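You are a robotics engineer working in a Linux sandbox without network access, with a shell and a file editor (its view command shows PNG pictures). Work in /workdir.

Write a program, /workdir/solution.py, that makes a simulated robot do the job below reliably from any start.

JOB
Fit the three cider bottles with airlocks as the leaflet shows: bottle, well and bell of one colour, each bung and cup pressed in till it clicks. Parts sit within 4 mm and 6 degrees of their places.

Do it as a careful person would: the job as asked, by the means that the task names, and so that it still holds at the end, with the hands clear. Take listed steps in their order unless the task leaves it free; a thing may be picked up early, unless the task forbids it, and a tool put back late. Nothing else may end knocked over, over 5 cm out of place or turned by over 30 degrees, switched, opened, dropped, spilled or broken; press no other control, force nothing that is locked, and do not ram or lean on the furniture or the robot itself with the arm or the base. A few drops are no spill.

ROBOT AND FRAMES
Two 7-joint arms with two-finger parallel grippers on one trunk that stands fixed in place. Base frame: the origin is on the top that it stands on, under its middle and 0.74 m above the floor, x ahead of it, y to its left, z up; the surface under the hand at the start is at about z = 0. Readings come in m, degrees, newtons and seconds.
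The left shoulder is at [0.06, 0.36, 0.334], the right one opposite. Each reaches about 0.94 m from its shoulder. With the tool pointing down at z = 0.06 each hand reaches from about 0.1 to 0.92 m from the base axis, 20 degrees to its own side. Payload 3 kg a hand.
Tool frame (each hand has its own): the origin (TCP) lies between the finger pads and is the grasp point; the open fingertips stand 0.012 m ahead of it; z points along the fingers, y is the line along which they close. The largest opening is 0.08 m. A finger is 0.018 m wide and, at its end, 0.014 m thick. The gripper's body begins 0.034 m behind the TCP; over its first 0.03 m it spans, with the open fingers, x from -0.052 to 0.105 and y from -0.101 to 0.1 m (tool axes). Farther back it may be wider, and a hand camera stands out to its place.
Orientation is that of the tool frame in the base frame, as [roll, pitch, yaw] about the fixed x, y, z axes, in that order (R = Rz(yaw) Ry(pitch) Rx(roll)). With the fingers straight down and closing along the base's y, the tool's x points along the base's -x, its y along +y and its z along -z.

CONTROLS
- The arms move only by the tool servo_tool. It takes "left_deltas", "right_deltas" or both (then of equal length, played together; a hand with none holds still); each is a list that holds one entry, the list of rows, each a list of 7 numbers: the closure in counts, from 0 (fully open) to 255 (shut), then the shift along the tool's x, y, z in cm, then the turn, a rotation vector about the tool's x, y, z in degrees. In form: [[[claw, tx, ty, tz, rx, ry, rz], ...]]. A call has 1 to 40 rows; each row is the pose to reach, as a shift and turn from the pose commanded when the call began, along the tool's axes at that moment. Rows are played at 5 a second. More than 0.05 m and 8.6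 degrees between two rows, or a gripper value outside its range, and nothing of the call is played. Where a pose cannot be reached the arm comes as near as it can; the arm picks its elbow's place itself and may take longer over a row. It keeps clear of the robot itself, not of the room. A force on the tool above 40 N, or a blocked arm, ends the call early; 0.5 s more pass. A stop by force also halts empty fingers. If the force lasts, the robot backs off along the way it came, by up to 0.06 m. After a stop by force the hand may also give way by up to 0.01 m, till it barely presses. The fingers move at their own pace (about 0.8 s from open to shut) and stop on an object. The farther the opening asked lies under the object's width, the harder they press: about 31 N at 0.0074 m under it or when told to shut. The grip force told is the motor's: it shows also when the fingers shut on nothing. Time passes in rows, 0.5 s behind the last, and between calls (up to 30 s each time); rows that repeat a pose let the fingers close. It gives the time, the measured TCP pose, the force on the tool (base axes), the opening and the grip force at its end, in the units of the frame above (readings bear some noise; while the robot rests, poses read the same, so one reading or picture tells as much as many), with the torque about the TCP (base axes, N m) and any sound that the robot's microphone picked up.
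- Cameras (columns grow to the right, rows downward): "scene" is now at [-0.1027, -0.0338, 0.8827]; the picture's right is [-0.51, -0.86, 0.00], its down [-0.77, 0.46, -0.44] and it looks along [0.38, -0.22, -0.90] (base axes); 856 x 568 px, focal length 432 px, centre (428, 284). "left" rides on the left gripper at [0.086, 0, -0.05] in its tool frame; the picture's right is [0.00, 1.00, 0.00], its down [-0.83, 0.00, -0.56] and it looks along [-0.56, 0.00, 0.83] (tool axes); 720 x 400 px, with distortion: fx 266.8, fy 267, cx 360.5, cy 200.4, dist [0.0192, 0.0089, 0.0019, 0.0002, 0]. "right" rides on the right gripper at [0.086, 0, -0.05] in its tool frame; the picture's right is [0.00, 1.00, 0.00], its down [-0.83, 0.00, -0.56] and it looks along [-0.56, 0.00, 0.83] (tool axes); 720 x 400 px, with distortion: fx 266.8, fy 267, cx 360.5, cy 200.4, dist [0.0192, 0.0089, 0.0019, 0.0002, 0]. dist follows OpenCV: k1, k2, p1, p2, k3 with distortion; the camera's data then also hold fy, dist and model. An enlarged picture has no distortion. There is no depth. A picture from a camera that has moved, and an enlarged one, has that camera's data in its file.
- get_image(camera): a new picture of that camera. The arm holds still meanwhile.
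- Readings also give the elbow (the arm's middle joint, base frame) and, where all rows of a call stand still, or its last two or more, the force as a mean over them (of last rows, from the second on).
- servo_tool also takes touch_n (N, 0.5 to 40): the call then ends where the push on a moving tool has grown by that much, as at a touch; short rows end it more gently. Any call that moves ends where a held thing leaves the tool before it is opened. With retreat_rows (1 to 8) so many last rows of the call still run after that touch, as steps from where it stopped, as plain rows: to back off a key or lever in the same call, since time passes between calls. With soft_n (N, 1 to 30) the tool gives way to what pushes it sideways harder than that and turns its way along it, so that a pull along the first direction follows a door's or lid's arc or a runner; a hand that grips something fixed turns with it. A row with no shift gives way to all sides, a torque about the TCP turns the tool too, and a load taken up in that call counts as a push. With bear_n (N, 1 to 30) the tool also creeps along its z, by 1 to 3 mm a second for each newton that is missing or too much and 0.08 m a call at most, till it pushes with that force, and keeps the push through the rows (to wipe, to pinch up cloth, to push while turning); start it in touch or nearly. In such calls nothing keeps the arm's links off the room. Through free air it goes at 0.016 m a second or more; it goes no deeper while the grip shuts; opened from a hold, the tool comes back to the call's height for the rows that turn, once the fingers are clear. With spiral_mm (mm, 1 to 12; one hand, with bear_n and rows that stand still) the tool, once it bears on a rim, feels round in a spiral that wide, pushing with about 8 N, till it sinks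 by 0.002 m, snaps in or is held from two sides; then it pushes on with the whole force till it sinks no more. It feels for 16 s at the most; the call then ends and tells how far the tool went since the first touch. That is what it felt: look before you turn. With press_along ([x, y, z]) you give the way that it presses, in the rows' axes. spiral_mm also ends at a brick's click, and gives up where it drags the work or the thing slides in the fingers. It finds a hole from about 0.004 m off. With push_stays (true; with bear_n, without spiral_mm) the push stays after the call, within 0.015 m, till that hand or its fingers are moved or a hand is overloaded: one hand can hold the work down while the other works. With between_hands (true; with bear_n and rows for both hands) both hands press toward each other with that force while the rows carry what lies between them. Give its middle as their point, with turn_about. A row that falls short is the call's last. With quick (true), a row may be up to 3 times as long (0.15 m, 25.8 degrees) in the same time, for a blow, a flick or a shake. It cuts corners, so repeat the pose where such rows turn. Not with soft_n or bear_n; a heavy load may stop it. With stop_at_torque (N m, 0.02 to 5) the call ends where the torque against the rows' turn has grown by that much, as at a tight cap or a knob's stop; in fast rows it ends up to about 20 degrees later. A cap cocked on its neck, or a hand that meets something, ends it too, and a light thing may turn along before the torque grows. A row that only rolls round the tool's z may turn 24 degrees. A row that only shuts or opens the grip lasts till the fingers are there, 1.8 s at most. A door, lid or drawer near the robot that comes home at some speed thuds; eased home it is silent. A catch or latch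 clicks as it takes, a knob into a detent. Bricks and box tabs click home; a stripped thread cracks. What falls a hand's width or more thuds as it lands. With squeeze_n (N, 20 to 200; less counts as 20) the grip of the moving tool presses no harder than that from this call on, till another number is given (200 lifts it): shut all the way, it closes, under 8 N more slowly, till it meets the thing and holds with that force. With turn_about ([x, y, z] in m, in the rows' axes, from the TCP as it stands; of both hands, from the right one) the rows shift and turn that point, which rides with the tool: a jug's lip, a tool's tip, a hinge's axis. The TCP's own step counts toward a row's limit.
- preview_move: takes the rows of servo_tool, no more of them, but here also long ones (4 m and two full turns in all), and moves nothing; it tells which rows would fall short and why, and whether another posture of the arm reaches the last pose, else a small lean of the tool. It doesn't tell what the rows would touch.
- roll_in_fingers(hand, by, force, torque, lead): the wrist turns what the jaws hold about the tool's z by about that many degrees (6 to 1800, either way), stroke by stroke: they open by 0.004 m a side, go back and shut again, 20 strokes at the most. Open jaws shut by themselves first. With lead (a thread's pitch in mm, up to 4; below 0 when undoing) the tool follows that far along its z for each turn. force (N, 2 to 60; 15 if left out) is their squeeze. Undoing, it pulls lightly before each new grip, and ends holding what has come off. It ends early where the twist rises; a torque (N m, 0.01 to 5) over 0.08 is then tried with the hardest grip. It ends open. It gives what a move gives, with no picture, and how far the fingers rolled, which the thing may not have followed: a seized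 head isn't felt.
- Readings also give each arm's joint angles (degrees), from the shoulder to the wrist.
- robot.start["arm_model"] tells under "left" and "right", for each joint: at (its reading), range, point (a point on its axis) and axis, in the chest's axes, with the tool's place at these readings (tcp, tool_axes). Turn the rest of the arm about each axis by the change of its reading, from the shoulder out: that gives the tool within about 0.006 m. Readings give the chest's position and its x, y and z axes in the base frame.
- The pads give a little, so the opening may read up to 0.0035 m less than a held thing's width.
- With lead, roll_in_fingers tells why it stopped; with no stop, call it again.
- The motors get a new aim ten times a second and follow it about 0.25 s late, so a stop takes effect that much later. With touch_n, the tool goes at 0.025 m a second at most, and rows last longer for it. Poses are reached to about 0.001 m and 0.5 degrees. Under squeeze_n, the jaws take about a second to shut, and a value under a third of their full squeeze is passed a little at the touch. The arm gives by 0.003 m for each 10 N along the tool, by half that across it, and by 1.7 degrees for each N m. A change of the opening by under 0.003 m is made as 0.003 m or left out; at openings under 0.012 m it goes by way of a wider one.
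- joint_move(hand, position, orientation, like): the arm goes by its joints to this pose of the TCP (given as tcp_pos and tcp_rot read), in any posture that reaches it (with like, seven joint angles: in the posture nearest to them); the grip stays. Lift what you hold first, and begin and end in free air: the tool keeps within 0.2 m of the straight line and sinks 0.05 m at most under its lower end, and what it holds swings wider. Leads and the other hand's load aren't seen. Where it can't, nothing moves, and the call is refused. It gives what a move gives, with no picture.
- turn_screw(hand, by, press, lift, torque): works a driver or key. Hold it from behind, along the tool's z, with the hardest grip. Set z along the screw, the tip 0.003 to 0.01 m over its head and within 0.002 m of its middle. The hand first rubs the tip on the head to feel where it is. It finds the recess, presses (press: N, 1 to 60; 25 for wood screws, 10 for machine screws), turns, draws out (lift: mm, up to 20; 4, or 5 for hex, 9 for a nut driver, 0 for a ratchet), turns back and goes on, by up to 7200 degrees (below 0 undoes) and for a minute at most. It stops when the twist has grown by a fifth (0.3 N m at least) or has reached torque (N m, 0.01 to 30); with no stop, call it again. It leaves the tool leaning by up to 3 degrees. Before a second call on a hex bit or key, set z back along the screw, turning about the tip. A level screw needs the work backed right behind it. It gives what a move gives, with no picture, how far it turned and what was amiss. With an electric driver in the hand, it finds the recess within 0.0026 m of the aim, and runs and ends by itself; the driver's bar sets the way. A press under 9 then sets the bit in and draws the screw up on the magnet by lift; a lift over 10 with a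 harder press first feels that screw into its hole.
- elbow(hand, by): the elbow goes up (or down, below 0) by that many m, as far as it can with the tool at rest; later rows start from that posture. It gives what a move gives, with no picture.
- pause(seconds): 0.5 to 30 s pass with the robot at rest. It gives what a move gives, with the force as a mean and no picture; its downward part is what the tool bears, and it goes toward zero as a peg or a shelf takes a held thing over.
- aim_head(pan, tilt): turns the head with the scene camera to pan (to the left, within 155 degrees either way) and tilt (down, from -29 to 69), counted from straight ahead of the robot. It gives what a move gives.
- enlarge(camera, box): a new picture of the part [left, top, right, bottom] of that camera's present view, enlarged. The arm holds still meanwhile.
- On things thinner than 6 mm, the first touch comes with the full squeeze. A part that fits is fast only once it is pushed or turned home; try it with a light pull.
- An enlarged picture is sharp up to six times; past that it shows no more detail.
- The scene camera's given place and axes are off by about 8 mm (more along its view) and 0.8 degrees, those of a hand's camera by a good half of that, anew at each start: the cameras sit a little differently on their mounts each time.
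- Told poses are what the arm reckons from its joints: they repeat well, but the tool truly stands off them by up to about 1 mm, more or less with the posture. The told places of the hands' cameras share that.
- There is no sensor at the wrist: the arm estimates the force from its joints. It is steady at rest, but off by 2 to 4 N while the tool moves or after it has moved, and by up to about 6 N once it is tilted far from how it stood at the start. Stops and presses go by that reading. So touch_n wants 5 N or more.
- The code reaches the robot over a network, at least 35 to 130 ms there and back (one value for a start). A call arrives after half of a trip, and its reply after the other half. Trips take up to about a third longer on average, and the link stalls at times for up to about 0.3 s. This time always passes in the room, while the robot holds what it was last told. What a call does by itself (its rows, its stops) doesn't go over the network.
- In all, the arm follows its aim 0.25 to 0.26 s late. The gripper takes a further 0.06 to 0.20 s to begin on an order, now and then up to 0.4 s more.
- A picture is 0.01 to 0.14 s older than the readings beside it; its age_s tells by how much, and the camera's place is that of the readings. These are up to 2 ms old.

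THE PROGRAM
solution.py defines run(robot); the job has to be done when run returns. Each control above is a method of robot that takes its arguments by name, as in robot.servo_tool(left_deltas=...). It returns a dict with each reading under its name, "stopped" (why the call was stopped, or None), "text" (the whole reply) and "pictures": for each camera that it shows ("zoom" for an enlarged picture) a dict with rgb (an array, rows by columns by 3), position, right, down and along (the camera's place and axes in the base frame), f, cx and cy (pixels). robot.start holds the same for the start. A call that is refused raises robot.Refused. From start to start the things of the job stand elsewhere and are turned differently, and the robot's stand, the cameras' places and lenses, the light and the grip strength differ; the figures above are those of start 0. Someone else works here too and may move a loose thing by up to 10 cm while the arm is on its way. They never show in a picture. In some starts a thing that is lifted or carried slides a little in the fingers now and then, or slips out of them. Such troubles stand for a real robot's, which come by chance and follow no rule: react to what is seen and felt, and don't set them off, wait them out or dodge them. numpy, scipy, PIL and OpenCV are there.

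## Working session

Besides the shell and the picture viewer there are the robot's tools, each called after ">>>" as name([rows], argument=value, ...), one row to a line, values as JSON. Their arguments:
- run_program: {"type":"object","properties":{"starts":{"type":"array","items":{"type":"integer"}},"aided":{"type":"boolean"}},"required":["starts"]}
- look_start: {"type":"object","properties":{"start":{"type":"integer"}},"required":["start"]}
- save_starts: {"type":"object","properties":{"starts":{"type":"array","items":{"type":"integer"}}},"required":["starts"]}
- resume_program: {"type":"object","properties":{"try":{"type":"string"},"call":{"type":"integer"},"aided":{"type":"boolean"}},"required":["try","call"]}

Start 0 reads:
t: 0.0
left_tcp_pos: [0.6224, -0.0015, 0.3127]
left_tcp_rot: [180.0, 0.0, -179.9]
left_contact_force: [0.0, 0.0, 0.0]
left_ft_torque: [0.0, 0.0, 0.0]
left_gripper_width: 0.0799
left_grip_force: 0.1
left_joint angles: [28.2, 22.1, 5.4, 91.2, -2.2, 66.8, 34.1]
left_elbow: [0.228, 0.2609, 0.5961]
right_tcp_pos: [0.4502, -0.5141, 0.3631]
right_tcp_rot: [179.9, 0.0, 179.9]
right_contact_force: [0.0, 0.0, 0.0]
right_ft_torque: [0.0, 0.0, 0.0]
right_gripper_width: 0.0799
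right_grip_force: 0.0
right_joint angles: [-21.3, -23.7, -0.3, 138.5, 0.0, 65.2, -21.5]
right_elbow: [0.0121, -0.3421, 0.6569]
chest position: [-0.0002, 0.0, 0.3339]
chest axes: [[1.0, 0.0, 0.0], [0.0, 1.0, 0.0], [0.0, 0.0, 1.0]]
head pan, tilt: [-30.6, 64.0]
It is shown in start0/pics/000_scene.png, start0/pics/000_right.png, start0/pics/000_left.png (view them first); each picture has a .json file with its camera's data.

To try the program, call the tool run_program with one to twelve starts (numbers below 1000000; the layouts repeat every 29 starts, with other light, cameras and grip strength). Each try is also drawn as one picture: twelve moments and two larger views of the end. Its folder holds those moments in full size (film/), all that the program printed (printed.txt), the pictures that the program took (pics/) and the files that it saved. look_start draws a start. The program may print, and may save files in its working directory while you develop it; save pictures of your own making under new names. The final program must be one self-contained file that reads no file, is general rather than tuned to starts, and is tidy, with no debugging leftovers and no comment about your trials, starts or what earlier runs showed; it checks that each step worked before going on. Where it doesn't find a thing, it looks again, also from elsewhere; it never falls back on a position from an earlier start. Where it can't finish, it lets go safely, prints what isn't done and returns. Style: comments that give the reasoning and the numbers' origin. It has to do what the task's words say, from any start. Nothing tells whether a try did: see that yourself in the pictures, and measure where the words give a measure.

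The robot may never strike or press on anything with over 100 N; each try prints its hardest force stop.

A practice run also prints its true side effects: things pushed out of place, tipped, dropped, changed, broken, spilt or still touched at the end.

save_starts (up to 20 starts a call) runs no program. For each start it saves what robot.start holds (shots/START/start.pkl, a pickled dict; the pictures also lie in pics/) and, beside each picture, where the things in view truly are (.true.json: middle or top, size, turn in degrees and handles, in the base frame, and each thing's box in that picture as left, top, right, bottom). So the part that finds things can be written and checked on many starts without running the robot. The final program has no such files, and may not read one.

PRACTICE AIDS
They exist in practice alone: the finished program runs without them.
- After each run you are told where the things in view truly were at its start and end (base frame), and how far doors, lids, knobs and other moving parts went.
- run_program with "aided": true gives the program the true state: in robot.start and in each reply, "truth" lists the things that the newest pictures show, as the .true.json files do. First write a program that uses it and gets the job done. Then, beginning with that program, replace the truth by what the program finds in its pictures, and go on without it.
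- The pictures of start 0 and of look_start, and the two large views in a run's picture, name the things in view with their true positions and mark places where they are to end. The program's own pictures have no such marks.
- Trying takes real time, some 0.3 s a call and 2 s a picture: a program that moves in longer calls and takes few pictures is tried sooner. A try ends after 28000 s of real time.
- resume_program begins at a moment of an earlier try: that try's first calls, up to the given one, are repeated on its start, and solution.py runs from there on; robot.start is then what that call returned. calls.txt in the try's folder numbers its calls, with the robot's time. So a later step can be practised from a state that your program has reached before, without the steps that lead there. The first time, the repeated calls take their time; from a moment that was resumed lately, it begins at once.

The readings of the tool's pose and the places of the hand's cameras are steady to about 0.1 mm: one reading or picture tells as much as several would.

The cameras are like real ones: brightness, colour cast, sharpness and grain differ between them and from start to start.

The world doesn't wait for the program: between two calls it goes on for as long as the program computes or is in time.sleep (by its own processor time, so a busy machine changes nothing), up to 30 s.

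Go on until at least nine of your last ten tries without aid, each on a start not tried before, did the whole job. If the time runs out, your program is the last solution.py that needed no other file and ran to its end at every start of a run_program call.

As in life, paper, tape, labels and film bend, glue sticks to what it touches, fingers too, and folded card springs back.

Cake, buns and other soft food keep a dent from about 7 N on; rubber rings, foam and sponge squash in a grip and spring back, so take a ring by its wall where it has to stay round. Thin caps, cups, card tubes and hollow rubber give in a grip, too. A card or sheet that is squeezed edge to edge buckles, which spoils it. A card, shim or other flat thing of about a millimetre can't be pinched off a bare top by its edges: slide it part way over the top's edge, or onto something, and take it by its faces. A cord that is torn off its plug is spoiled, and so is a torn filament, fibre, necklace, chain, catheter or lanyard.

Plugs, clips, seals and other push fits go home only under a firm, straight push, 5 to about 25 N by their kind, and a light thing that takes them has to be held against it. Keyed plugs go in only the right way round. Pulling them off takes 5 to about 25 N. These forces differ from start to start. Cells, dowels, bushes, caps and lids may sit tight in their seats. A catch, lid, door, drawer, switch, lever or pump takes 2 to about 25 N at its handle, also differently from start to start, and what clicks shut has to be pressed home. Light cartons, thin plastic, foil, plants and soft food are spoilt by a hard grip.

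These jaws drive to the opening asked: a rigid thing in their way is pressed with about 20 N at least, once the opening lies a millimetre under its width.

```bash
cd /workdir && ls -laR . | head -50 && cat start0/pics/*.json && nproc && free -g && python3 -c "import cv2, scipy, numpy; print(cv2.__version__, scipy.__version__, numpy.__version__)"
```

```text
.:
total 16
drwxr-xr-x  4 agent agent 4096 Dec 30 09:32 .
drwxr-xr-x 22 root  root  4096 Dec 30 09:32 ..
drwxr-xr-x  2 agent agent 4096 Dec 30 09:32 pics
drwxr-xr-x  3 agent agent 4096 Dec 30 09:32 start0

./pics:
total 8
drwxr-xr-x 2 agent agent 4096 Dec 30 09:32 .
drwxr-xr-x 4 agent agent 4096 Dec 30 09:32 ..

./start0:
total 12
drwxr-xr-x 3 agent agent 4096 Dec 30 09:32 .
drwxr-xr-x 4 agent agent 4096 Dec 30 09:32 ..
drwxr-xr-x 2 agent agent 4096 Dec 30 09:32 pics

./start0/pics:
total 1516
drwxr-xr-x 2 agent agent   4096 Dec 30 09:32 .
drwxr-xr-x 3 agent agent   4096 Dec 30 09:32 ..
-rw-r--r-- 1 agent agent    271 Jan  1  1970 000_left.json
-rw-r--r-- 1 agent agent 310507 Jan  1  1970 000_left.png
-rw-r--r-- 1 agent agent    273 Jan  1  1970 000_right.json
-rw-r--r-- 1 agent agent 434316 Jan  1  1970 000_right.png
-rw-r--r-- 1 agent agent    201 Jan  1  1970 000_scene.json
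-rw-r--r-- 1 agent agent 780442 Jan  1  1970 000_scene.png
{"position": [0.5358, -0.0016, 0.3622], "right": [-0.0019, 1.0, 0.001], "down": [0.8279, 0.001, 0.5608], "along": [0.5608, 0.0018, -0.8279], "f": 266.8, "cx": 360.5, "cy": 200.4, "fy": 267.0, "dist": [0.0192, 0.0089, 0.0019, 0.0002, 0], "model": "radial", "age_s": 0.045}{"position": [0.3652, -0.5151, 0.4135], "right": [0.0005, 1.0, 0.0026], "down": [0.8275, -0.0019, 0.5614], "along": [0.5614, 0.0019, -0.8275], "f": 266.8, "cx": 360.5, "cy": 200.4, "fy": 267.0, "dist": [0.0192, 0.0089, 0.0019, 0.0002, 0], "model": "radial", "age_s": 0.022}{"position": [-0.1027, -0.0338, 0.8827], "right": [-0.5087, -0.8609, 0.0], "down": [-0.7736, 0.4571, -0.4388], "along": [0.3778, -0.2232, -0.8986], "f": 431.7, "cx": 428.0, "cy": 284.0, "age_s": 0.044}2
               total        used        free      shared  buff/cache   available
Mem:               3           0           3           0           0           3
Swap:              0           0           0
4.12.0 1.16.1 2.3.5
```

View /workdir/start0/pics/000_scene.png

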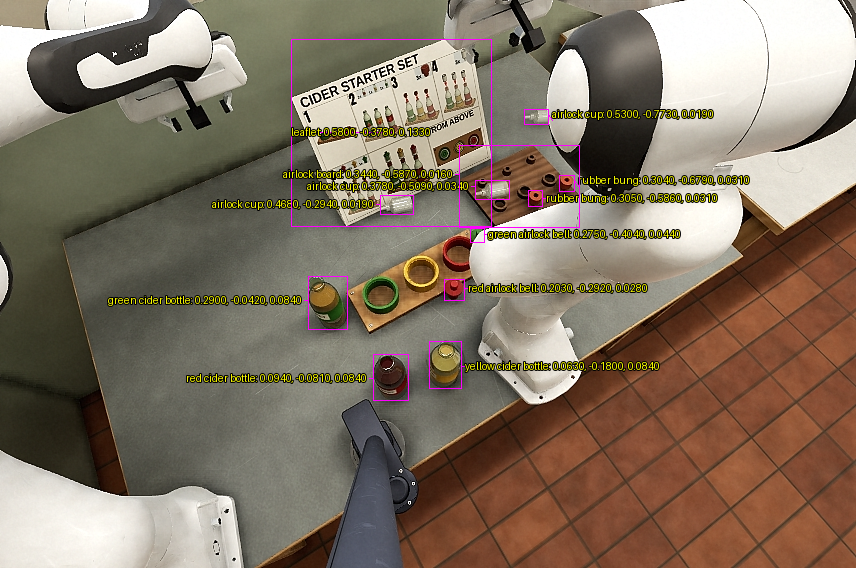

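View /workdir/start0/pics/000_right.png

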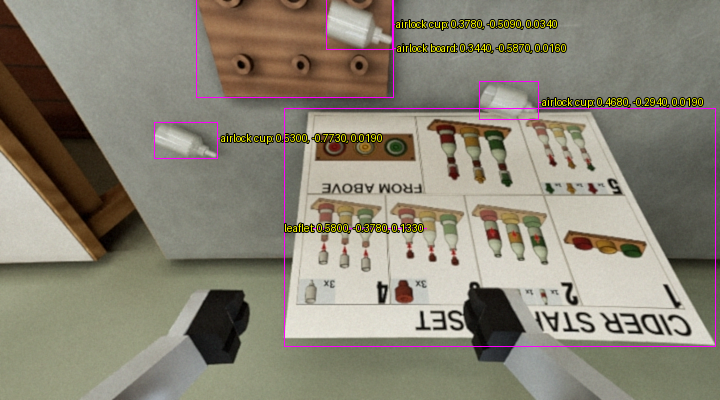

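View /workdir/start0/pics/000_left.png

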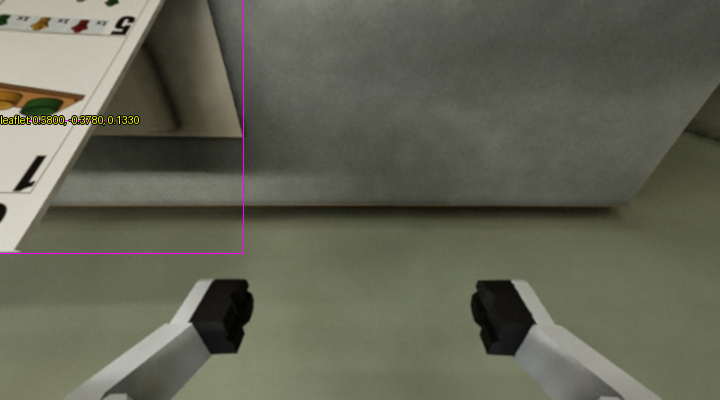

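>>> save_starts(starts=[0,1,2,3,4,5,6,7,8,9,10,11,12,13,14,15,16,17,18,19])

```text
shots/0: start.pkl, pics/000_scene.true.json, pics/000_right.true.json, pics/000_left.true.json
shots/1: start.pkl, pics/000_scene.true.json, pics/000_right.true.json, pics/000_left.true.json
shots/2: start.pkl, pics/000_scene.true.json, pics/000_right.true.json, pics/000_left.true.json
shots/3: start.pkl, pics/000_scene.true.json, pics/000_right.true.json, pics/000_left.true.json
shots/4: start.pkl, pics/000_scene.true.json, pics/000_right.true.json, pics/000_left.true.json
shots/5: start.pkl, pics/000_scene.true.json, pics/000_right.true.json, pics/000_left.true.json
shots/6: start.pkl, pics/000_scene.true.json, pics/000_right.true.json, pics/000_left.true.json
shots/7: start.pkl, pics/000_scene.true.json, pics/000_right.true.json, pics/000_left.true.json
shots/8: start.pkl, pics/000_scene.true.json, pics/000_right.true.json, pics/000_left.true.json
shots/9: start.pkl, pics/000_scene.true.json, pics/000_right.true.json, pics/000_left.true.json
shots/10: start.pkl, pics/000_scene.true.json, pics/000_right.true.json, pics/000_left.true.json
shots/11: start.pkl, pics/000_scene.true.json, pics/000_right.true.json, pics/000_left.true.json
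shots/12: start.pkl, pics/000_scene.true.json, pics/000_right.true.json, pics/000_left.true.json
shots/13: start.pkl, pics/000_scene.true.json, pics/000_right.true.json, pics/000_left.true.json
shots/14: start.pkl, pics/000_scene.true.json, pics/000_right.true.json, pics/000_left.true.json
shots/15: start.pkl, pics/000_scene.true.json, pics/000_right.true.json, pics/000_left.true.json
shots/16: start.pkl, pics/000_scene.true.json, pics/000_right.true.json, pics/000_left.true.json
shots/17: start.pkl, pics/000_scene.true.json, pics/000_right.true.json, pics/000_left.true.json
shots/18: start.pkl, pics/000_scene.true.json, pics/000_right.true.json, pics/000_left.true.json
shots/19: start.pkl, pics/000_scene.true.json, pics/000_right.true.json, pics/000_left.true.json
```

>>> look_start(start=1)

```text
t: 0.0
left_tcp_pos: [0.6265, 0.1065, 0.296]
left_tcp_rot: [180.0, 0.0, 179.9]
left_contact_force: [0.0, 0.0, 0.0]
left_ft_torque: [0.0, 0.0, 0.0]
left_gripper_width: 0.0799
left_grip_force: 0.0
left_joint angles: [20.5, 14.3, 3.9, 105.1, -1.1, 60.7, 24.7]
left_elbow: [0.2059, 0.2991, 0.62]
right_tcp_pos: [0.6942, -0.3599, 0.2956]
right_tcp_rot: [-180.0, 0.0, -180.0]
right_contact_force: [0.0, 0.0, 0.0]
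right_ft_torque: [0.0, 0.0, 0.0]
right_gripper_width: 0.0799
right_grip_force: 0.1
right_joint angles: [-0.1, 16.6, 0.1, 101.8, 0.0, 61.6, 0.0]
right_elbow: [0.23, -0.36, 0.6127]
chest position: [0.0003, -0.0002, 0.3337]
chest axes: [[1.0, 0.0, 0.0], [0.0, 1.0, 0.0], [0.0, 0.0, 1.0]]
head pan, tilt: [5.6, 64.8]
pictures: runs/002_start1/pics/000_scene.png, runs/002_start1/pics/000_right.png, runs/002_start1/pics/000_left.png
```

```bash
cd /workdir && ls . runs shots shots/0 shots/0/pics && cat shots/0/pics/000_scene.true.json && echo && cat shots/0/pics/000_right.true.json && python3 -c "
import pickle
s=pickle.load(open('shots/0/start.pkl','rb'))
for k,v in s.items():
    if k!='pictures': print(repr(k),':',v)
print({k:{a:(b if a!='rgb' else b.shape) for a,b in v.items()} for k,v in s['pictures'].items()})
"
```

```text
.:
pics
runs
shots
start0

runs:
002_start1

shots:
0
1
10
11
12
13
14
15
16
17
18
19
2
3
4
5
6
7
8
9

shots/0:
pics
start.pkl

shots/0/pics:
000_left.json
000_left.png
000_left.true.json
000_right.json
000_right.png
000_right.true.json
000_scene.json
000_scene.png
000_scene.true.json
{"time_s": 0.0, "things": [{"name": "green cider bottle", "centre": [0.29, -0.042, 0.084], "size": [0.058, 0.058, 0.168], "yaw": -158.0, "tilt": 0, "foot_top_z": [0.0, 0.168], "box": [308, 276, 347, 329]}, {"name": "green airlock bell", "centre": [0.275, -0.404, 0.044], "size": [0.041, 0.041, 0.056], "yaw": 117.0, "tilt": 0, "foot_top_z": [0.016, 0.072], "box": [470, 228, 484, 242]}, {"name": "yellow cider bottle", "centre": [0.063, -0.18, 0.084], "size": [0.058, 0.058, 0.168], "yaw": 156.0, "tilt": 0, "foot_top_z": [0.0, 0.168], "box": [429, 341, 461, 388]}, {"name": "red cider bottle", "centre": [0.094, -0.081, 0.084], "size": [0.058, 0.058, 0.168], "yaw": -149.0, "tilt":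 0, "foot_top_z": [0.0, 0.168], "box": [373, 354, 408, 400]}, {"name": "red airlock bell", "centre": [0.203, -0.292, 0.028], "size": [0.041, 0.041, 0.056], "yaw": 54.0, "tilt": 0, "foot_top_z": [0.0, 0.056], "box": [444, 279, 464, 300]}, {"name": "airlock cup", "centre": [0.468, -0.294, 0.019], "size": [0.038, 0.038, 0.077], "yaw": -16.0, "tilt": 90, "foot_top_z": [-0.007, 0.045], "box": [380, 195, 413, 214]}, {"name": "rubber bung", "centre": [0.305, -0.586, 0.031], "size": [0.031, 0.031, 0.032], "yaw": 18.0, "tilt": 0, "foot_top_z": [0.015, 0.047], "box": [528, 190, 542, 206]}, {"name": "airlock cup", "centre": [0.53, -0.773, 0.019], "size": [0.038, 0.038, 0.077], "yaw": 153.0, "tilt": 90, "foot_top_z": [-0.008, 0.046], "box": [524, 109, 548, 124]}, {"name": "rubber bung", "centre": [0.304, -0.679, 0.031], "size": [0.031, 0.031, 0.032], "yaw": -117.0, "tilt": 0, "foot_top_z": [0.015, 0.047], "box": [559, 175, 574, 191]}, {"name": "airlock cup", "centre": [0.378, -0.509, 0.034], "size": [0.038, 0.038, 0.077], "yaw": 73.0, "tilt": 90, "foot_top_z": [0.015, 0.053], "box": [475, 180, 509, 199]}, {"name": "leaflet", "centre": [0.58, -0.378, 0.133], "size": [0.42, 0.193, 0.265], "yaw": -90.0, "tilt": 0, "foot_top_z": [0.0, 0.265], "box": [291, 39, 491, 226]}, {"name": "airlock board", "centre": [0.344, -0.587, 0.016], "size": [0.23, 0.23, 0.031], "yaw": -90.0, "tilt": 0, "foot_top_z": [0.0, 0.031], "box": [459, 145, 579, 227]}]}
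{"time_s": 0.0, "things": [{"name": "green cider bottle", "centre": [0.29, -0.042, 0.084], "size": [0.058, 0.058, 0.168], "yaw": -158.0, "tilt": 0, "foot_top_z": [0.0, 0.168]}, {"name": "green airlock bell", "centre": [0.275, -0.404, 0.044], "size": [0.041, 0.041, 0.056], "yaw": 117.0, "tilt": 0, "foot_top_z": [0.016, 0.072]}, {"name": "yellow cider bottle", "centre": [0.063, -0.18, 0.084], "size": [0.058, 0.058, 0.168], "yaw": 156.0, "tilt": 0, "foot_top_z": [0.0, 0.168]}, {"name": "red cider bottle", "centre": [0.094, -0.081, 0.084], "size": [0.058, 0.058, 0.168], "yaw": -149.0, "tilt": 0, "foot_top_z": [0.0, 0.168]}, {"name": "red airlock bell", "centre": [0.203, -0.292, 0.028], "size": [0.041, 0.041, 0.056], "yaw": 54.0, "tilt": 0, "foot_top_z": [0.0, 0.056]}, {"name": "airlock cup", "centre": [0.468, -0.294, 0.019], "size": [0.038, 0.038, 0.077], "yaw": -16.0, "tilt": 90, "foot_top_z": [-0.007, 0.045], "box": [479, 81, 538, 119]}, {"name": "rubber bung", "centre": [0.305, -0.586, 0.031], "size": [0.031, 0.031, 0.032], "yaw": 18.0, "tilt": 0, "foot_top_z": [0.015, 0.047]}, {"name": "airlock cup", "centre": [0.53, -0.773, 0.019], "size": [0.038, 0.038, 0.077], "yaw": 153.0, "tilt": 90, "foot_top_z": [-0.008, 0.046], "box": [154, 122, 217, 158]}, {"name": "rubber bung", "centre": [0.304, -0.679, 0.031], "size": [0.031, 0.031, 0.032], "yaw": -117.0, "tilt": 0, "foot_top_z": [0.015, 0.047]}, {"name": "airlock cup", "centre": [0.378, -0.509, 0.034], "size": [0.038, 0.038, 0.077], "yaw": 73.0, "tilt": 90, "foot_top_z": [0.015, 0.053], "box": [326, -1, 392, 49]}, {"name": "leaflet", "centre": [0.58, -0.378, 0.133], "size": [0.42, 0.193, 0.265], "yaw": -90.0, "tilt": 0, "foot_top_z": [0.0, 0.265], "box": [284, 108, 715, 346]}, {"name": "airlock board", "centre": [0.344, -0.587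, 0.016], "size": [0.23, 0.23, 0.031], "yaw": -90.0, "tilt": 0, "foot_top_z": [0.0, 0.031], "box": [196, -3, 393, 97]}]}'stopped' : None
'text' : t: 0.0
left_tcp_pos: [0.6224, -0.0015, 0.3127]
left_tcp_rot: [180.0, 0.0, -179.9]
left_contact_force: [0.0, 0.0, 0.0]
left_ft_torque: [0.0, 0.0, 0.0]
left_gripper_width: 0.0799
left_grip_force: 0.1
left_joint angles: [28.2, 22.1, 5.4, 91.2, -2.2, 66.8, 34.1]
left_elbow: [0.228, 0.2609, 0.5961]
right_tcp_pos: [0.4502, -0.5141, 0.3631]
right_tcp_rot: [179.9, 0.0, 179.9]
right_contact_force: [0.0, 0.0, 0.0]
right_ft_torque: [0.0, 0.0, 0.0]
right_gripper_width: 0.0799
right_grip_force: 0.0
right_joint angles: [-21.3, -23.7, -0.3, 138.5, 0.0, 65.2, -21.5]
right_elbow: [0.0121, -0.3421, 0.6569]
chest position: [-0.0002, 0.0, 0.3339]
chest axes: [[1.0, 0.0, 0.0], [0.0, 1.0, 0.0], [0.0, 0.0, 1.0]]
head pan, tilt: [-30.6, 64.0]
't' : 0.0
'left_tcp_pos' : [0.6224, -0.0015, 0.3127]
'left_tcp_rot' : [180.0, 0.0, -179.9]
'left_contact_force' : [0.0, 0.0, 0.0]
'left_ft_torque' : [0.0, 0.0, 0.0]
'left_gripper_width' : 0.0799
'left_grip_force' : 0.1
'left_joint angles' : [28.2, 22.1, 5.4, 91.2, -2.2, 66.8, 34.1]
'left_elbow' : [0.228, 0.2609, 0.5961]
'right_tcp_pos' : [0.4502, -0.5141, 0.3631]
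'right_tcp_rot' : [179.9, 0.0, 179.9]
'right_contact_force' : [0.0, 0.0, 0.0]
'right_ft_torque' : [0.0, 0.0, 0.0]
'right_gripper_width' : 0.0799
'right_grip_force' : 0.0
'right_joint angles' : [-21.3, -23.7, -0.3, 138.5, 0.0, 65.2, -21.5]
'right_elbow' : [0.0121, -0.3421, 0.6569]
'chest position' : [-0.0002, 0.0, 0.3339]
'chest axes' : [[1.0, 0.0, 0.0], [0.0, 1.0, 0.0], [0.0, 0.0, 1.0]]
'head pan, tilt' : [-30.6, 64.0]
'arm_model' : {'left': {'at': [28.21, 22.15, 5.38, 91.24, -2.22, 66.76, 34.15], 'range': [[-164.0, 164.0], [-99.0, 99.0], [-164.0, 164.0], [6.0, 174.0], [-164.0, 164.0], [-33.0, 179.0], [-209.0, 119.0]], 'point': [[0.06, 0.36, 0.0], [0.06, 0.36, 0.0], [0.165, 0.3037, 0.2927], [0.2284, 0.2609, 0.2618], [0.5493, 0.0477, 0.1857], [0.5493, 0.0477, 0.1857], [0.6222, -0.0015, 0.0787]], 'axis': [[0.0, 0.0, -1.0], [0.4727, 0.8812, 0.0], [-0.3322, 0.1782, -0.9262], [0.5471, 0.8363, -0.0353], [-0.761, 0.5145, 0.3952], [0.5602, 0.8284, 0.0003], [0.0004, -0.0006, 1.0]], 'slides': [False, False, False, False, False, False, False], 'tcp': [0.6222, -0.0014, -0.0213], 'tool_axes': [[-1.0, -0.0014, 0.0004], [-0.0014, 1.0, 0.0006], [-0.0004, 0.0006, -1.0]]}, 'right': {'at': [-21.25, -23.67, -0.34, 138.5, -0.01, 65.2, -21.51], 'range': [[-164.0, 164.0], [-99.0, 99.0], [-164.0, 164.0], [6.0, 174.0], [-164.0, 164.0], [-33.0, 179.0], [-209.0, 119.0]], 'point': [[0.06, -0.36, 0.0], [0.06, -0.36, 0.0], [-0.0582, -0.314, 0.2895], [0.012, -0.3419, 0.3226], [0.3684, -0.4825, 0.2362], [0.3684, -0.4825, 0.2362], [0.4503, -0.5146, 0.1291]], 'axis': [[0.0, 0.0, 1.0], [0.3625, 0.932, 0.0], [-0.3741, 0.1455, 0.9159], [0.3675, 0.93, 0.0024], [0.8444, -0.3326, -0.4199], [0.3674, 0.93, 0.0021], [0.0003, 0.0022, -1.0]], 'slides': [False, False, False, False, False, False, False], 'tcp': [0.4503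, -0.5144, 0.0291], 'tool_axes': [[-1.0, 0.0009, -0.0003], [0.0009, 1.0, 0.0022], [0.0003, 0.0022, -1.0]]}}
{'scene': {'position': array([-0.1027, -0.0338,  0.8827]), 'right': array([-0.5087, -0.8609,  0.    ]), 'down': array([-0.7736,  0.4571, -0.4388]), 'along': array([ 0.3778, -0.2232, -0.8986]), 'f': 431.7, 'cx': 428.0, 'cy': 284.0, 'age_s': 0.044, 'rgb': (568, 856, 3)}, 'right': {'position': array([ 0.3652, -0.5151,  0.4135]), 'right': array([5.0e-04, 1.0e+00, 2.6e-03]), 'down': array([ 0.8275, -0.0019,  0.5614]), 'along': array([ 0.5614,  0.0019, -0.8275]), 'f': 266.8, 'cx': 360.5, 'cy': 200.4, 'fy': 267.0, 'dist': array([0.0192, 0.0089, 0.0019, 0.0002, 0.    ]), 'model': 'radial', 'age_s': 0.022, 'rgb': (400, 720, 3)}, 'left': {'position': array([ 0.5358, -0.0016,  0.3622]), 'right': array([-0.0019,  1.    ,  0.001 ]), 'down': array([0.8279, 0.001 , 0.5608]), 'along': array([ 0.5608,  0.0018, -0.8279]), 'f': 266.8, 'cx': 360.5, 'cy': 200.4, 'fy': 267.0, 'dist': array([0.0192, 0.0089, 0.0019, 0.0002, 0.    ]), 'model': 'radial', 'age_s': 0.045, 'rgb': (400, 720, 3)}}
```

View /workdir/runs/002_start1/pics/000_scene.png

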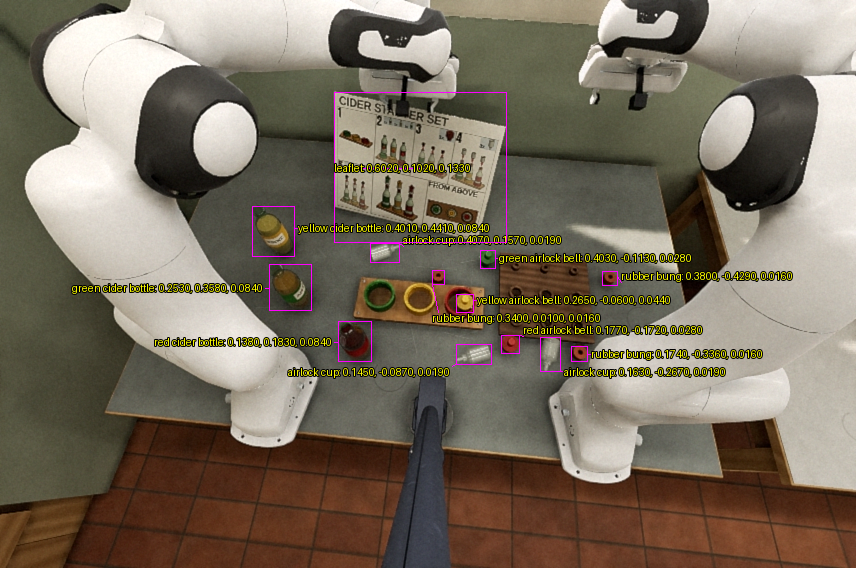

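>>> save_starts(starts=[20,21,22,23,24,25,26,27,28])

```text
shots/20: start.pkl, pics/000_scene.true.json, pics/000_right.true.json, pics/000_left.true.json
shots/21: start.pkl, pics/000_scene.true.json, pics/000_right.true.json, pics/000_left.true.json
shots/22: start.pkl, pics/000_scene.true.json, pics/000_right.true.json, pics/000_left.true.json
shots/23: start.pkl, pics/000_scene.true.json, pics/000_right.true.json, pics/000_left.true.json
shots/24: start.pkl, pics/000_scene.true.json, pics/000_right.true.json, pics/000_left.true.json
shots/25: start.pkl, pics/000_scene.true.json, pics/000_right.true.json, pics/000_left.true.json
shots/26: start.pkl, pics/000_scene.true.json, pics/000_right.true.json, pics/000_left.true.json
shots/27: start.pkl, pics/000_scene.true.json, pics/000_right.true.json, pics/000_left.true.json
shots/28: start.pkl, pics/000_scene.true.json, pics/000_right.true.json, pics/000_left.true.json
```

```bash
cd /workdir && python3 -c "
import json,pickle
for s in range(20):
    st=pickle.load(open(f'shots/{s}/start.pkl','rb'))
    T=json.load(open(f'shots/{s}/pics/000_scene.true.json'))['things']
    print('==',s,'L',st['left_tcp_pos'],'R',st['right_tcp_pos'],'head',st['text'].split('head pan, tilt:')[1].strip()[:16], 'cam',st['pictures']['scene']['position'], st['pictures']['scene']['f'])
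    for t in sorted(T,key=lambda t:t['name'].split()[-1]):
        print('   ',t['name'][:14].ljust(14),t['centre'],t['size'] if s<4 else '',int(t['yaw']),t['tilt'], {k:v for k,v in t.items() if k not in ('name','centre','size','yaw','tilt','foot_top_z','box')} or '')
" | head -330
```

```text
== 0 L [0.6224, -0.0015, 0.3127] R [0.4502, -0.5141, 0.3631] head [-30.6, 64.0] cam [-0.1027 -0.0338  0.8827] 431.7
    green airlock  [0.275, -0.404, 0.044] [0.041, 0.041, 0.056] 117 0 
    red airlock be [0.203, -0.292, 0.028] [0.041, 0.041, 0.056] 54 0 
    airlock board  [0.344, -0.587, 0.016] [0.23, 0.23, 0.031] -90 0 
    green cider bo [0.29, -0.042, 0.084] [0.058, 0.058, 0.168] -158 0 
    yellow cider b [0.063, -0.18, 0.084] [0.058, 0.058, 0.168] 156 0 
    red cider bott [0.094, -0.081, 0.084] [0.058, 0.058, 0.168] -149 0 
    rubber bung    [0.305, -0.586, 0.031] [0.031, 0.031, 0.032] 18 0 
    rubber bung    [0.304, -0.679, 0.031] [0.031, 0.031, 0.032] -117 0 
    airlock cup    [0.468, -0.294, 0.019] [0.038, 0.038, 0.077] -16 90 
    airlock cup    [0.53, -0.773, 0.019] [0.038, 0.038, 0.077] 153 90 
    airlock cup    [0.378, -0.509, 0.034] [0.038, 0.038, 0.077] 73 90 
    leaflet        [0.58, -0.378, 0.133] [0.42, 0.193, 0.265] -90 0 
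== 1 L [0.6265, 0.1065, 0.296] R [0.6942, -0.3599, 0.2956] head [5.6, 64.8] cam [-0.0949  0.0064  0.8818] 367.2
    green airlock  [0.403, -0.113, 0.028] [0.041, 0.041, 0.056] 174 0 
    yellow airlock [0.265, -0.06, 0.044] [0.041, 0.041, 0.056] 130 0 
    red airlock be [0.177, -0.172, 0.028] [0.041, 0.041, 0.056] 123 0 
    green cider bo [0.253, 0.358, 0.084] [0.058, 0.058, 0.168] -2 0 
    yellow cider b [0.401, 0.441, 0.084] [0.058, 0.058, 0.168] -63 0 
    red cider bott [0.138, 0.183, 0.084] [0.058, 0.058, 0.168] 158 0 
    rubber bung    [0.38, -0.429, 0.016] [0.031, 0.031, 0.032] 34 0 
    rubber bung    [0.34, 0.01, 0.016] [0.031, 0.031, 0.032] -51 3 
    rubber bung    [0.174, -0.336, 0.016] [0.031, 0.031, 0.032] -19 0 
    airlock cup    [0.407, 0.157, 0.019] [0.038, 0.038, 0.077] -153 90 
    airlock cup    [0.145, -0.087, 0.019] [0.038, 0.038, 0.077] 111 90 
    airlock cup    [0.163, -0.267, 0.019] [0.038, 0.038, 0.077] -106 90 
    leaflet        [0.602, 0.102, 0.133] [0.42, 0.193, 0.265] -101 0 
== 2 L [0.3852, 0.5638, 0.2659] R [0.4785, 0.0815, 0.275] head [28.6, 63.8] cam [-0.1014  0.032   0.8829] 381.8
    green airlock  [0.13, 0.129, 0.023] [0.041, 0.041, 0.056] -177 128 
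    yellow airlock [0.532, -0.032, 0.028] [0.041, 0.041, 0.056] 87 0 
    red airlock be [0.444, 0.098, 0.028] [0.041, 0.041, 0.056] -59 0 
    airlock board  [0.374, -0.045, 0.016] [0.23, 0.23, 0.031] -86 0 
    green cider bo [0.296, 0.676, 0.084] [0.058, 0.058, 0.168] 22 0 
    red cider bott [0.376, 0.486, 0.084] [0.058, 0.058, 0.168] -172 0 
    rubber bung    [0.17, -0.191, 0.016] [0.031, 0.031, 0.032] -46 0 
    rubber bung    [0.156, 0.177, 0.016] [0.031, 0.031, 0.032] 72 180 
    rubber bung    [0.515, -0.114, 0.016] [0.031, 0.031, 0.032] -70 0 
    airlock cup    [0.52, 0.035, 0.019] [0.038, 0.038, 0.077] 65 90 
    airlock cup    [0.345, 0.156, 0.019] [0.038, 0.038, 0.077] 93 90 
    airlock cup    [0.239, -0.1, 0.019] [0.038, 0.038, 0.077] 95 91 
    leaflet        [0.611, 0.287, 0.133] [0.42, 0.193, 0.265] -86 0 
== 3 L [0.4879, 0.3238, 0.263] R [0.6053, -0.0989, 0.2563] head [17.2, 65.5] cam [-0.0985  0.019   0.8809] 436.6
    green airlock  [0.376, -0.138, 0.043] [0.041, 0.041, 0.056] 3 0 
    yellow airlock [0.342, 0.074, 0.028] [0.041, 0.041, 0.056] 80 0 
    red airlock be [0.319, -0.193, 0.043] [0.041, 0.041, 0.056] 85 0 
    airlock board  [0.284, -0.147, 0.016] [0.23, 0.23, 0.031] -93 0 
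    green cider bo [0.338, 0.471, 0.084] [0.058, 0.058, 0.168] -96 0 
    yellow cider b [0.232, 0.539, 0.084] [0.058, 0.058, 0.168] 74 0 
    red cider bott [0.4, 0.3, 0.084] [0.058, 0.058, 0.168] -34 0 
    rubber bung    [0.228, -0.185, 0.031] [0.031, 0.031, 0.032] 148 0 
    rubber bung    [0.162, -0.002, 0.016] [0.031, 0.031, 0.032] 115 180 
    rubber bung    [0.338, -0.321, 0.016] [0.031, 0.031, 0.032] -56 0 
    airlock cup    [0.376, -0.043, 0.034] [0.038, 0.038, 0.077] -60 91 
    airlock cup    [0.138, -0.183, 0.019] [0.038, 0.038, 0.077] 146 90 
    airlock cup    [0.317, -0.059, 0.034] [0.038, 0.038, 0.077] 5 90 
    leaflet        [0.614, 0.1, 0.133] [0.42, 0.193, 0.265] -87 0 
== 4 L [0.6069, 0.0411, 0.2824] R [0.4598, -0.4702, 0.2786] head [-8.6, 67.2] cam [-0.0987 -0.0092  0.879 ] 351.1
    green airlock  [0.414, -0.24, 0.028]  0 0 
    yellow airlock [0.433, -0.084, 0.028]  21 0 
    red airlock be [0.37, -0.571, 0.028]  36 0 
    airlock board  [0.344, -0.441, 0.016]  -92 0 
    green cider bo [0.033, 0.182, 0.084]  -14 0 
    yellow cider b [0.414, 0.043, 0.084]  -113 0 
    red cider bott [0.445, 0.209, 0.084]  -63 0 
    rubber bung    [0.348, -0.135, 0.013]  -34 65 
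    rubber bung    [0.221, -0.34, 0.027]  -77 32 
    rubber bung    [0.195, -0.338, 0.014]  148 80 
    airlock cup    [0.5, -0.55, 0.019]  -158 90 
    airlock cup    [0.179, -0.249, 0.019]  -119 90 
    airlock cup    [0.297, -0.298, 0.019]  -94 90 
    leaflet        [0.608, -0.071, 0.133]  -83 0 
== 5 L [0.5532, -0.0984, 0.3246] R [0.3951, -0.5103, 0.3048] head [-32.0, 63.3] cam [-0.1028 -0.0357  0.8834] 327.4
    green airlock  [0.432, -0.464, 0.028]  89 0 
    yellow airlock [0.294, -0.513, 0.043]  -7 0 
    red airlock be [0.466, -0.668, 0.043]  -38 0 
    airlock board  [0.357, -0.605, 0.016]  -84 0 
    green cider bo [0.165, 0.045, 0.084]  23 0 
    yellow cider b [0.409, 0.005, 0.084]  179 0 
    red cider bott [0.429, 0.134, 0.084]  31 0 
    rubber bung    [0.35, -0.365, 0.013]  71 65 
    rubber bung    [0.257, -0.245, 0.032]  41 0 
    rubber bung    [0.43, -0.366, 0.016]  166 0 
    airlock cup    [0.461, -0.54, 0.034]  63 90 
    leaflet        [0.62, -0.197, 0.133]  -80 0 
== 6 L [0.5587, -0.0457, 0.3134] R [0.3852, -0.5505, 0.2884] head [-9.1, 67.9] cam [-0.0999 -0.0096  0.8783] 360.0
    green airlock  [0.166, -0.273, 0.028]  54 0 
    yellow airlock [0.384, -0.547, 0.043]  173 0 
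    airlock board  [0.333, -0.453, 0.016]  -85 0 
    green cider bo [0.085, 0.219, 0.084]  -19 0 
    yellow cider b [0.331, 0.243, 0.084]  -55 0 
    red cider bott [0.137, -0.049, 0.084]  164 0 
    rubber bung    [0.224, -0.099, 0.032]  58 0 
    rubber bung    [0.449, -0.507, 0.031]  -169 0 
    rubber bung    [0.42, -0.603, 0.016]  -85 0 
    airlock cup    [0.272, -0.425, 0.034]  143 90 
    airlock cup    [0.36, -0.631, 0.019]  10 90 
    airlock cup    [0.443, -0.216, 0.019]  -156 90 
    leaflet        [0.583, -0.098, 0.133]  -91 0 
== 7 L [0.5136, 0.1625, 0.3459] R [0.5251, -0.2674, 0.2662] head [-5.0, 63.6] cam [-0.0932 -0.0058  0.8831] 414.0
    green airlock  [0.169, -0.269, 0.028]  -3 0 
    yellow airlock [0.294, -0.048, 0.044]  177 0 
    airlock board  [0.32, -0.315, 0.016]  -90 0 
    green cider bo [0.437, 0.311, 0.084]  -153 0 
    yellow cider b [0.393, 0.197, 0.084]  144 0 
    red cider bott [0.223, 0.307, 0.084]  -14 0 
    rubber bung    [0.365, -0.49, 0.016]  179 0 
    rubber bung    [0.188, -0.202, 0.016]  -2 0 
    rubber bung    [0.429, -0.168, 0.016]  -60 0 
    airlock cup    [0.492, -0.371, 0.019]  38 90 
    airlock cup    [0.397, 0.015, 0.019]  -94 90 
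    airlock cup    [0.272, -0.227, 0.034]  169 90 
    leaflet        [0.603, -0.055, 0.133]  -95 0 
== 8 L [0.5743, -0.0759, 0.2828] R [0.4819, -0.456, 0.363] head [-11.2, 66.4] cam [-0.0981 -0.0122  0.8799] 424.6
    green airlock  [0.382, -0.469, 0.043]  37 0 
    yellow airlock [0.254, -0.283, 0.028]  117 0 
    airlock board  [0.32, -0.415, 0.016]  -90 0 
    green cider bo [0.222, 0.256, 0.084]  172 0 
    yellow cider b [0.13, 0.055, 0.084]  98 0 
    red cider bott [0.121, -0.115, 0.084]  -108 0 
    rubber bung    [0.414, -0.107, 0.016]  -54 0 
    rubber bung    [0.331, -0.569, 0.016]  -85 0 
    rubber bung    [0.377, -0.255, 0.016]  170 0 
    airlock cup    [0.178, -0.27, 0.019]  -110 90 
    airlock cup    [0.258, -0.462, 0.034]  -116 90 
    airlock cup    [0.382, -0.174, 0.019]  22 90 
    leaflet        [0.571, -0.063, 0.133]  -87 0 
== 9 L [0.4588, 0.3423, 0.3562] R [0.6331, -0.0325, 0.2591] head [22.6, 64.2] cam [-0.0989  0.0255  0.8824] 412.7
    green airlock  [0.141, -0.209, 0.028]  -153 0 
    yellow airlock [0.256, -0.276, 0.028]  152 0 
    red airlock be [0.431, -0.194, 0.028]  -41 0 
    airlock board  [0.282, -0.105, 0.016]  -88 0 
    green cider bo [0.347, 0.321, 0.084]  44 0 
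    yellow cider b [0.442, 0.496, 0.084]  -178 0 
    red cider bott [0.257, 0.583, 0.084]  -138 0 
    rubber bung    [0.268, 0.068, 0.032]  -32 0 
    rubber bung    [0.368, -0.235, 0.016]  -173 0 
    rubber bung    [0.348, 0.051, 0.016]  -178 0 
    airlock cup    [0.24, -0.042, 0.034]  -31 90 
    airlock cup    [0.408, 0.176, 0.019]  92 90 
    airlock cup    [0.177, -0.136, 0.034]  134 90 
    leaflet        [0.538, 0.175, 0.133]  -96 0 
== 10 L [0.5399, 0.0779, 0.3253] R [0.4383, -0.3486, 0.3367] head [-9.4, 65.7] cam [-0.0967 -0.0105  0.8807] 360.2
    green airlock  [0.363, -0.371, 0.043]  -173 0 
    yellow airlock [0.25, -0.149, 0.044]  79 0 
    red airlock be [0.46, -0.156, 0.018]  79 77 
    airlock board  [0.307, -0.326, 0.016]  -89 0 
    green cider bo [0.381, 0.341, 0.084]  -40 0 
    yellow cider b [0.418, 0.235, 0.084]  94 0 
    red cider bott [0.146, 0.201, 0.084]  95 0 
    rubber bung    [0.141, -0.263, 0.016]  158 0 
    rubber bung    [0.363, -0.085, 0.016]  -46 0 
    rubber bung    [0.169, -0.055, 0.016]  -116 0 
    airlock cup    [0.46, -0.413, 0.019]  -90 90 
    airlock cup    [0.466, -0.341, 0.019]  -156 90 
    leaflet        [0.616, 0.068, 0.133]  -94 0 
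== 11 L [0.5816, 0.1025, 0.3261] R [0.4877, -0.3043, 0.2793] head [-3.1, 66.4] cam [-0.0969 -0.0034  0.8799] 377.9
    green airlock  [0.282, -0.496, 0.043]  -60 0 
    yellow airlock [0.431, -0.043, 0.028]  101 0 
    red airlock be [0.17, -0.157, 0.028]  -178 0 
    airlock board  [0.323, -0.386, 0.016]  -86 0 
    green cider bo [0.311, 0.198, 0.084]  45 0 
    yellow cider b [0.223, 0.329, 0.084]  -90 0 
    red cider bott [0.111, 0.067, 0.084]  -99 0 
    rubber bung    [0.317, -0.235, 0.014]  0 90 
    rubber bung    [0.343, -0.063, 0.016]  -46 0 
    rubber bung    [0.184, -0.354, 0.014]  8 64 
    airlock cup    [0.47, -0.479, 0.019]  66 91 
    airlock cup    [0.23, -0.105, 0.035]  12 90 
    airlock cup    [0.25, -0.229, 0.019]  82 90 
    leaflet        [0.611, -0.089, 0.133]  -79 0 
== 12 L [0.5517, -0.0703, 0.2896] R [0.3894, -0.5475, 0.2815] head [-7.9, 65.2] cam [-0.0958 -0.0089  0.8812] 437.5
    green airlock  [0.437, -0.173, 0.028]  165 0 
    yellow airlock [0.412, -0.479, 0.028]  -34 0 
    red airlock be [0.36, -0.204, 0.028]  130 0 
    airlock board  [0.296, -0.416, 0.016]  -109 0 
    green cider bo [0.231, 0.275, 0.084]  119 0 
    yellow cider b [0.17, 0.131, 0.084]  -94 0 
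    red cider bott [0.387, 0.122, 0.084]  61 0 
    rubber bung    [0.314, -0.442, 0.031]  -118 0 
    rubber bung    [0.205, -0.273, 0.016]  40 0 
    airlock cup    [0.301, -0.303, 0.034]  -145 90 
    airlock cup    [0.364, -0.064, 0.02]  29 63 
    airlock cup    [0.369, -0.6, 0.019]  20 90 
    leaflet        [0.61, -0.128, 0.133]  -99 0 
== 13 L [0.5509, 0.0986, 0.2587] R [0.695, -0.3599, 0.2594] head [1.0, 63.7] cam [-0.093   0.0012  0.8831] 401.8
    yellow airlock [0.21, -0.188, 0.018]  140 77 
    red airlock be [0.166, -0.288, 0.028]  -55 0 
    airlock board  [0.335, -0.331, 0.016]  -91 0 
    green cider bo [0.262, 0.41, 0.084]  117 0 
    yellow cider b [0.416, 0.091, 0.084]  158 0 
    red cider bott [0.408, 0.316, 0.084]  38 0 
    rubber bung    [0.364, -0.311, 0.03]  -114 90 
    rubber bung    [0.17, -0.054, 0.016]  -58 0 
    rubber bung    [0.473, -0.309, 0.016]  -72 0 
    airlock cup    [0.456, -0.006, 0.019]  -23 90 
    airlock cup    [0.462, -0.122, 0.019]  -95 90 
    airlock cup    [0.406, -0.131, 0.019]  -167 90 
    leaflet        [0.588, 0.05, 0.133]  -86 0 
== 14 L [0.5433, -0.047, 0.32] R [0.4023, -0.417, 0.3574] head [-25.2, 62.1] cam [-0.0975 -0.0295  0.8849] 333.4
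    yellow airlock [0.311, -0.297, 0.044]  73 0 
    red airlock be [0.243, -0.199, 0.044]  -58 0 
    airlock board  [0.255, -0.51, 0.016]  -102 0 
    green cider bo [0.219, 0.116, 0.084]  -126 0 
    yellow cider b [0.153, -0.061, 0.084]  23 0 
    red cider bott [0.378, 0.116, 0.084]  -8 0 
    rubber bung    [0.164, -0.163, 0.016]  110 0 
    rubber bung    [0.33, -0.431, 0.031]  34 3 
    airlock cup    [0.433, -0.137, 0.019]  -90 90 
    airlock cup    [0.424, -0.234, 0.019]  -115 90 
    airlock cup    [0.448, -0.618, 0.019]  -17 90 
    leaflet        [0.618, -0.22, 0.133]  -99 0 
== 15 L [0.4876, 0.4248, 0.3083] R [0.6069, -0.0319, 0.3183] head [17.3, 64.9] cam [-0.0977  0.0194  0.8816] 354.6
    green airlock  [0.294, -0.3, 0.028]  -23 0 
    yellow airlock [0.175, 0.177, 0.028]  173 0 
    red airlock be [0.364, 0.011, 0.028]  90 0 
    airlock board  [0.32, -0.165, 0.016]  -90 0 
    green cider bo [0.291, 0.538, 0.084]  -176 0 
    yellow cider b [0.268, 0.387, 0.084]  30 0 
    red cider bott [0.418, 0.152, 0.084]  -154 0 
    rubber bung    [0.473, -0.122, 0.016]  37 0 
    rubber bung    [0.276, 0.048, 0.032]  -149 0 
    rubber bung    [0.179, -0.2, 0.016]  101 0 
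    airlock cup    [0.156, 0.002, 0.019]  -135 90 
    airlock cup    [0.44, -0.308, 0.019]  134 90 
    airlock cup    [0.495, -0.236, 0.019]  -79 90 
    leaflet        [0.6, 0.207, 0.133]  -92 0 
== 16 L [0.5756, 0.1294, 0.2846] R [0.4607, -0.3028, 0.3257] head [-13.9, 65.4] cam [-0.0974 -0.0155  0.881 ] 436.2
    green airlock  [0.343, -0.348, 0.043]  101 0 
    yellow airlock [0.134, -0.089, 0.028]  -147 180 
    red airlock be [0.3, -0.193, 0.018]  -4 77 
    airlock board  [0.304, -0.341, 0.016]  -102 0 
    green cider bo [0.402, 0.16, 0.084]  17 0 
    yellow cider b [0.371, 0.26, 0.084]  -37 0 
    red cider bott [0.091, 0.153, 0.084]  -168 0 
    rubber bung    [0.376, 0.033, 0.016]  157 0 
    rubber bung    [0.151, 0.011, 0.016]  -7 0 
    rubber bung    [0.336, -0.493, 0.016]  64 0 
    airlock cup    [0.226, -0.368, 0.034]  -111 90 
    airlock cup    [0.252, -0.585, 0.019]  86 90 
    airlock cup    [0.489, -0.134, 0.019]  -10 90 
    leaflet        [0.604, -0.023, 0.133]  -80 0 
== 17 L [0.4161, 0.3226, 0.3629] R [0.6581, -0.0771, 0.3026] head [18.6, 64.1] cam [-0.0972  0.0212  0.8825] 442.8
    green airlock  [0.369, -0.24, 0.028]  -26 0 
    yellow airlock [0.479, -0.083, 0.028]  159 0 
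    red airlock be [0.191, 0.12, 0.028]  78 0 
    green cider bo [0.382, 0.463, 0.084]  31 0 
    yellow cider b [0.224, 0.481, 0.084]  159 0 
    red cider bott [0.373, 0.367, 0.084]  -52 0 
    rubber bung    [0.155, -0.067, 0.016]  -55 0 
    rubber bung    [0.172, 0.249, 0.016]  20 0 
    rubber bung    [0.359, 0.137, 0.016]  73 0 
    airlock cup    [0.311, 0.069, 0.019]  101 91 
    airlock cup    [0.21, -0.258, 0.02]  -91 63 
    airlock cup    [0.272, -0.102, 0.034]  -73 90 
    leaflet        [0.542, 0.321, 0.133]  -88 0 
== 18 L [0.6145, 0.1056, 0.3195] R [0.5352, -0.3371, 0.26] head [4.6, 66.1] cam [-0.0966  0.0051  0.8803] 360.9
    green airlock  [0.387, -0.107, 0.028]  96 0 
    yellow airlock [0.458, -0.388, 0.028]  -5 0 
    red airlock be [0.197, -0.134, 0.018]  87 77 
    airlock board  [0.331, -0.275, 0.016]  -91 0 
    green cider bo [0.393, 0.442, 0.084]  156 0 
    yellow cider b [0.087, 0.134, 0.084]  162 0 
    red cider bott [0.395, 0.128, 0.084]  142 0 
    rubber bung    [0.372, 0.051, 0.016]  4 0 
    rubber bung    [0.404, -0.052, 0.016]  -20 0 
    rubber bung    [0.173, -0.276, 0.016]  -19 0 
    airlock cup    [0.513, -0.295, 0.019]  -20 90 
    airlock cup    [0.337, -0.431, 0.019]  -6 90 
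    airlock cup    [0.286, -0.104, 0.035]  13 90 
    leaflet        [0.597, 0.114, 0.133]  -100 0 
== 19 L [0.3479, 0.4349, 0.2897] R [0.6116, 0.0012, 0.3433] head [23.0, 64.1] cam [-0.0989  0.0259  0.8826] 343.8
    green airlock  [0.165, 0.065, 0.028]  129 0 
    yellow airlock [0.285, 0.099, 0.044]  -39 0 
    red airlock be [0.564, -0.014, 0.018]  50 76 
    airlock board  [0.32, -0.065, 0.016]  -90 0 
    green cider bo [0.156, 0.682, 0.084]  -49 0 
    yellow cider b [0.399, 0.459, 0.084]  113 0 
    red cider bott [0.412, 0.25, 0.084]  -24 0 
    rubber bung    [0.198, 0.261, 0.016]  148 0 
    rubber bung    [0.375, 0.174, 0.016]  114 0 
    rubber bung    [0.288, -0.132, 0.031]  -16 0 
    airlock cup    [0.16, -0.128, 0.019]  -109 90 
    airlock cup    [0.255, -0.205, 0.019]  -2 91 
    airlock cup    [0.403, -0.214, 0.019]  11 90 
    leaflet        [0.588, 0.338, 0.133]  -94 0 
```

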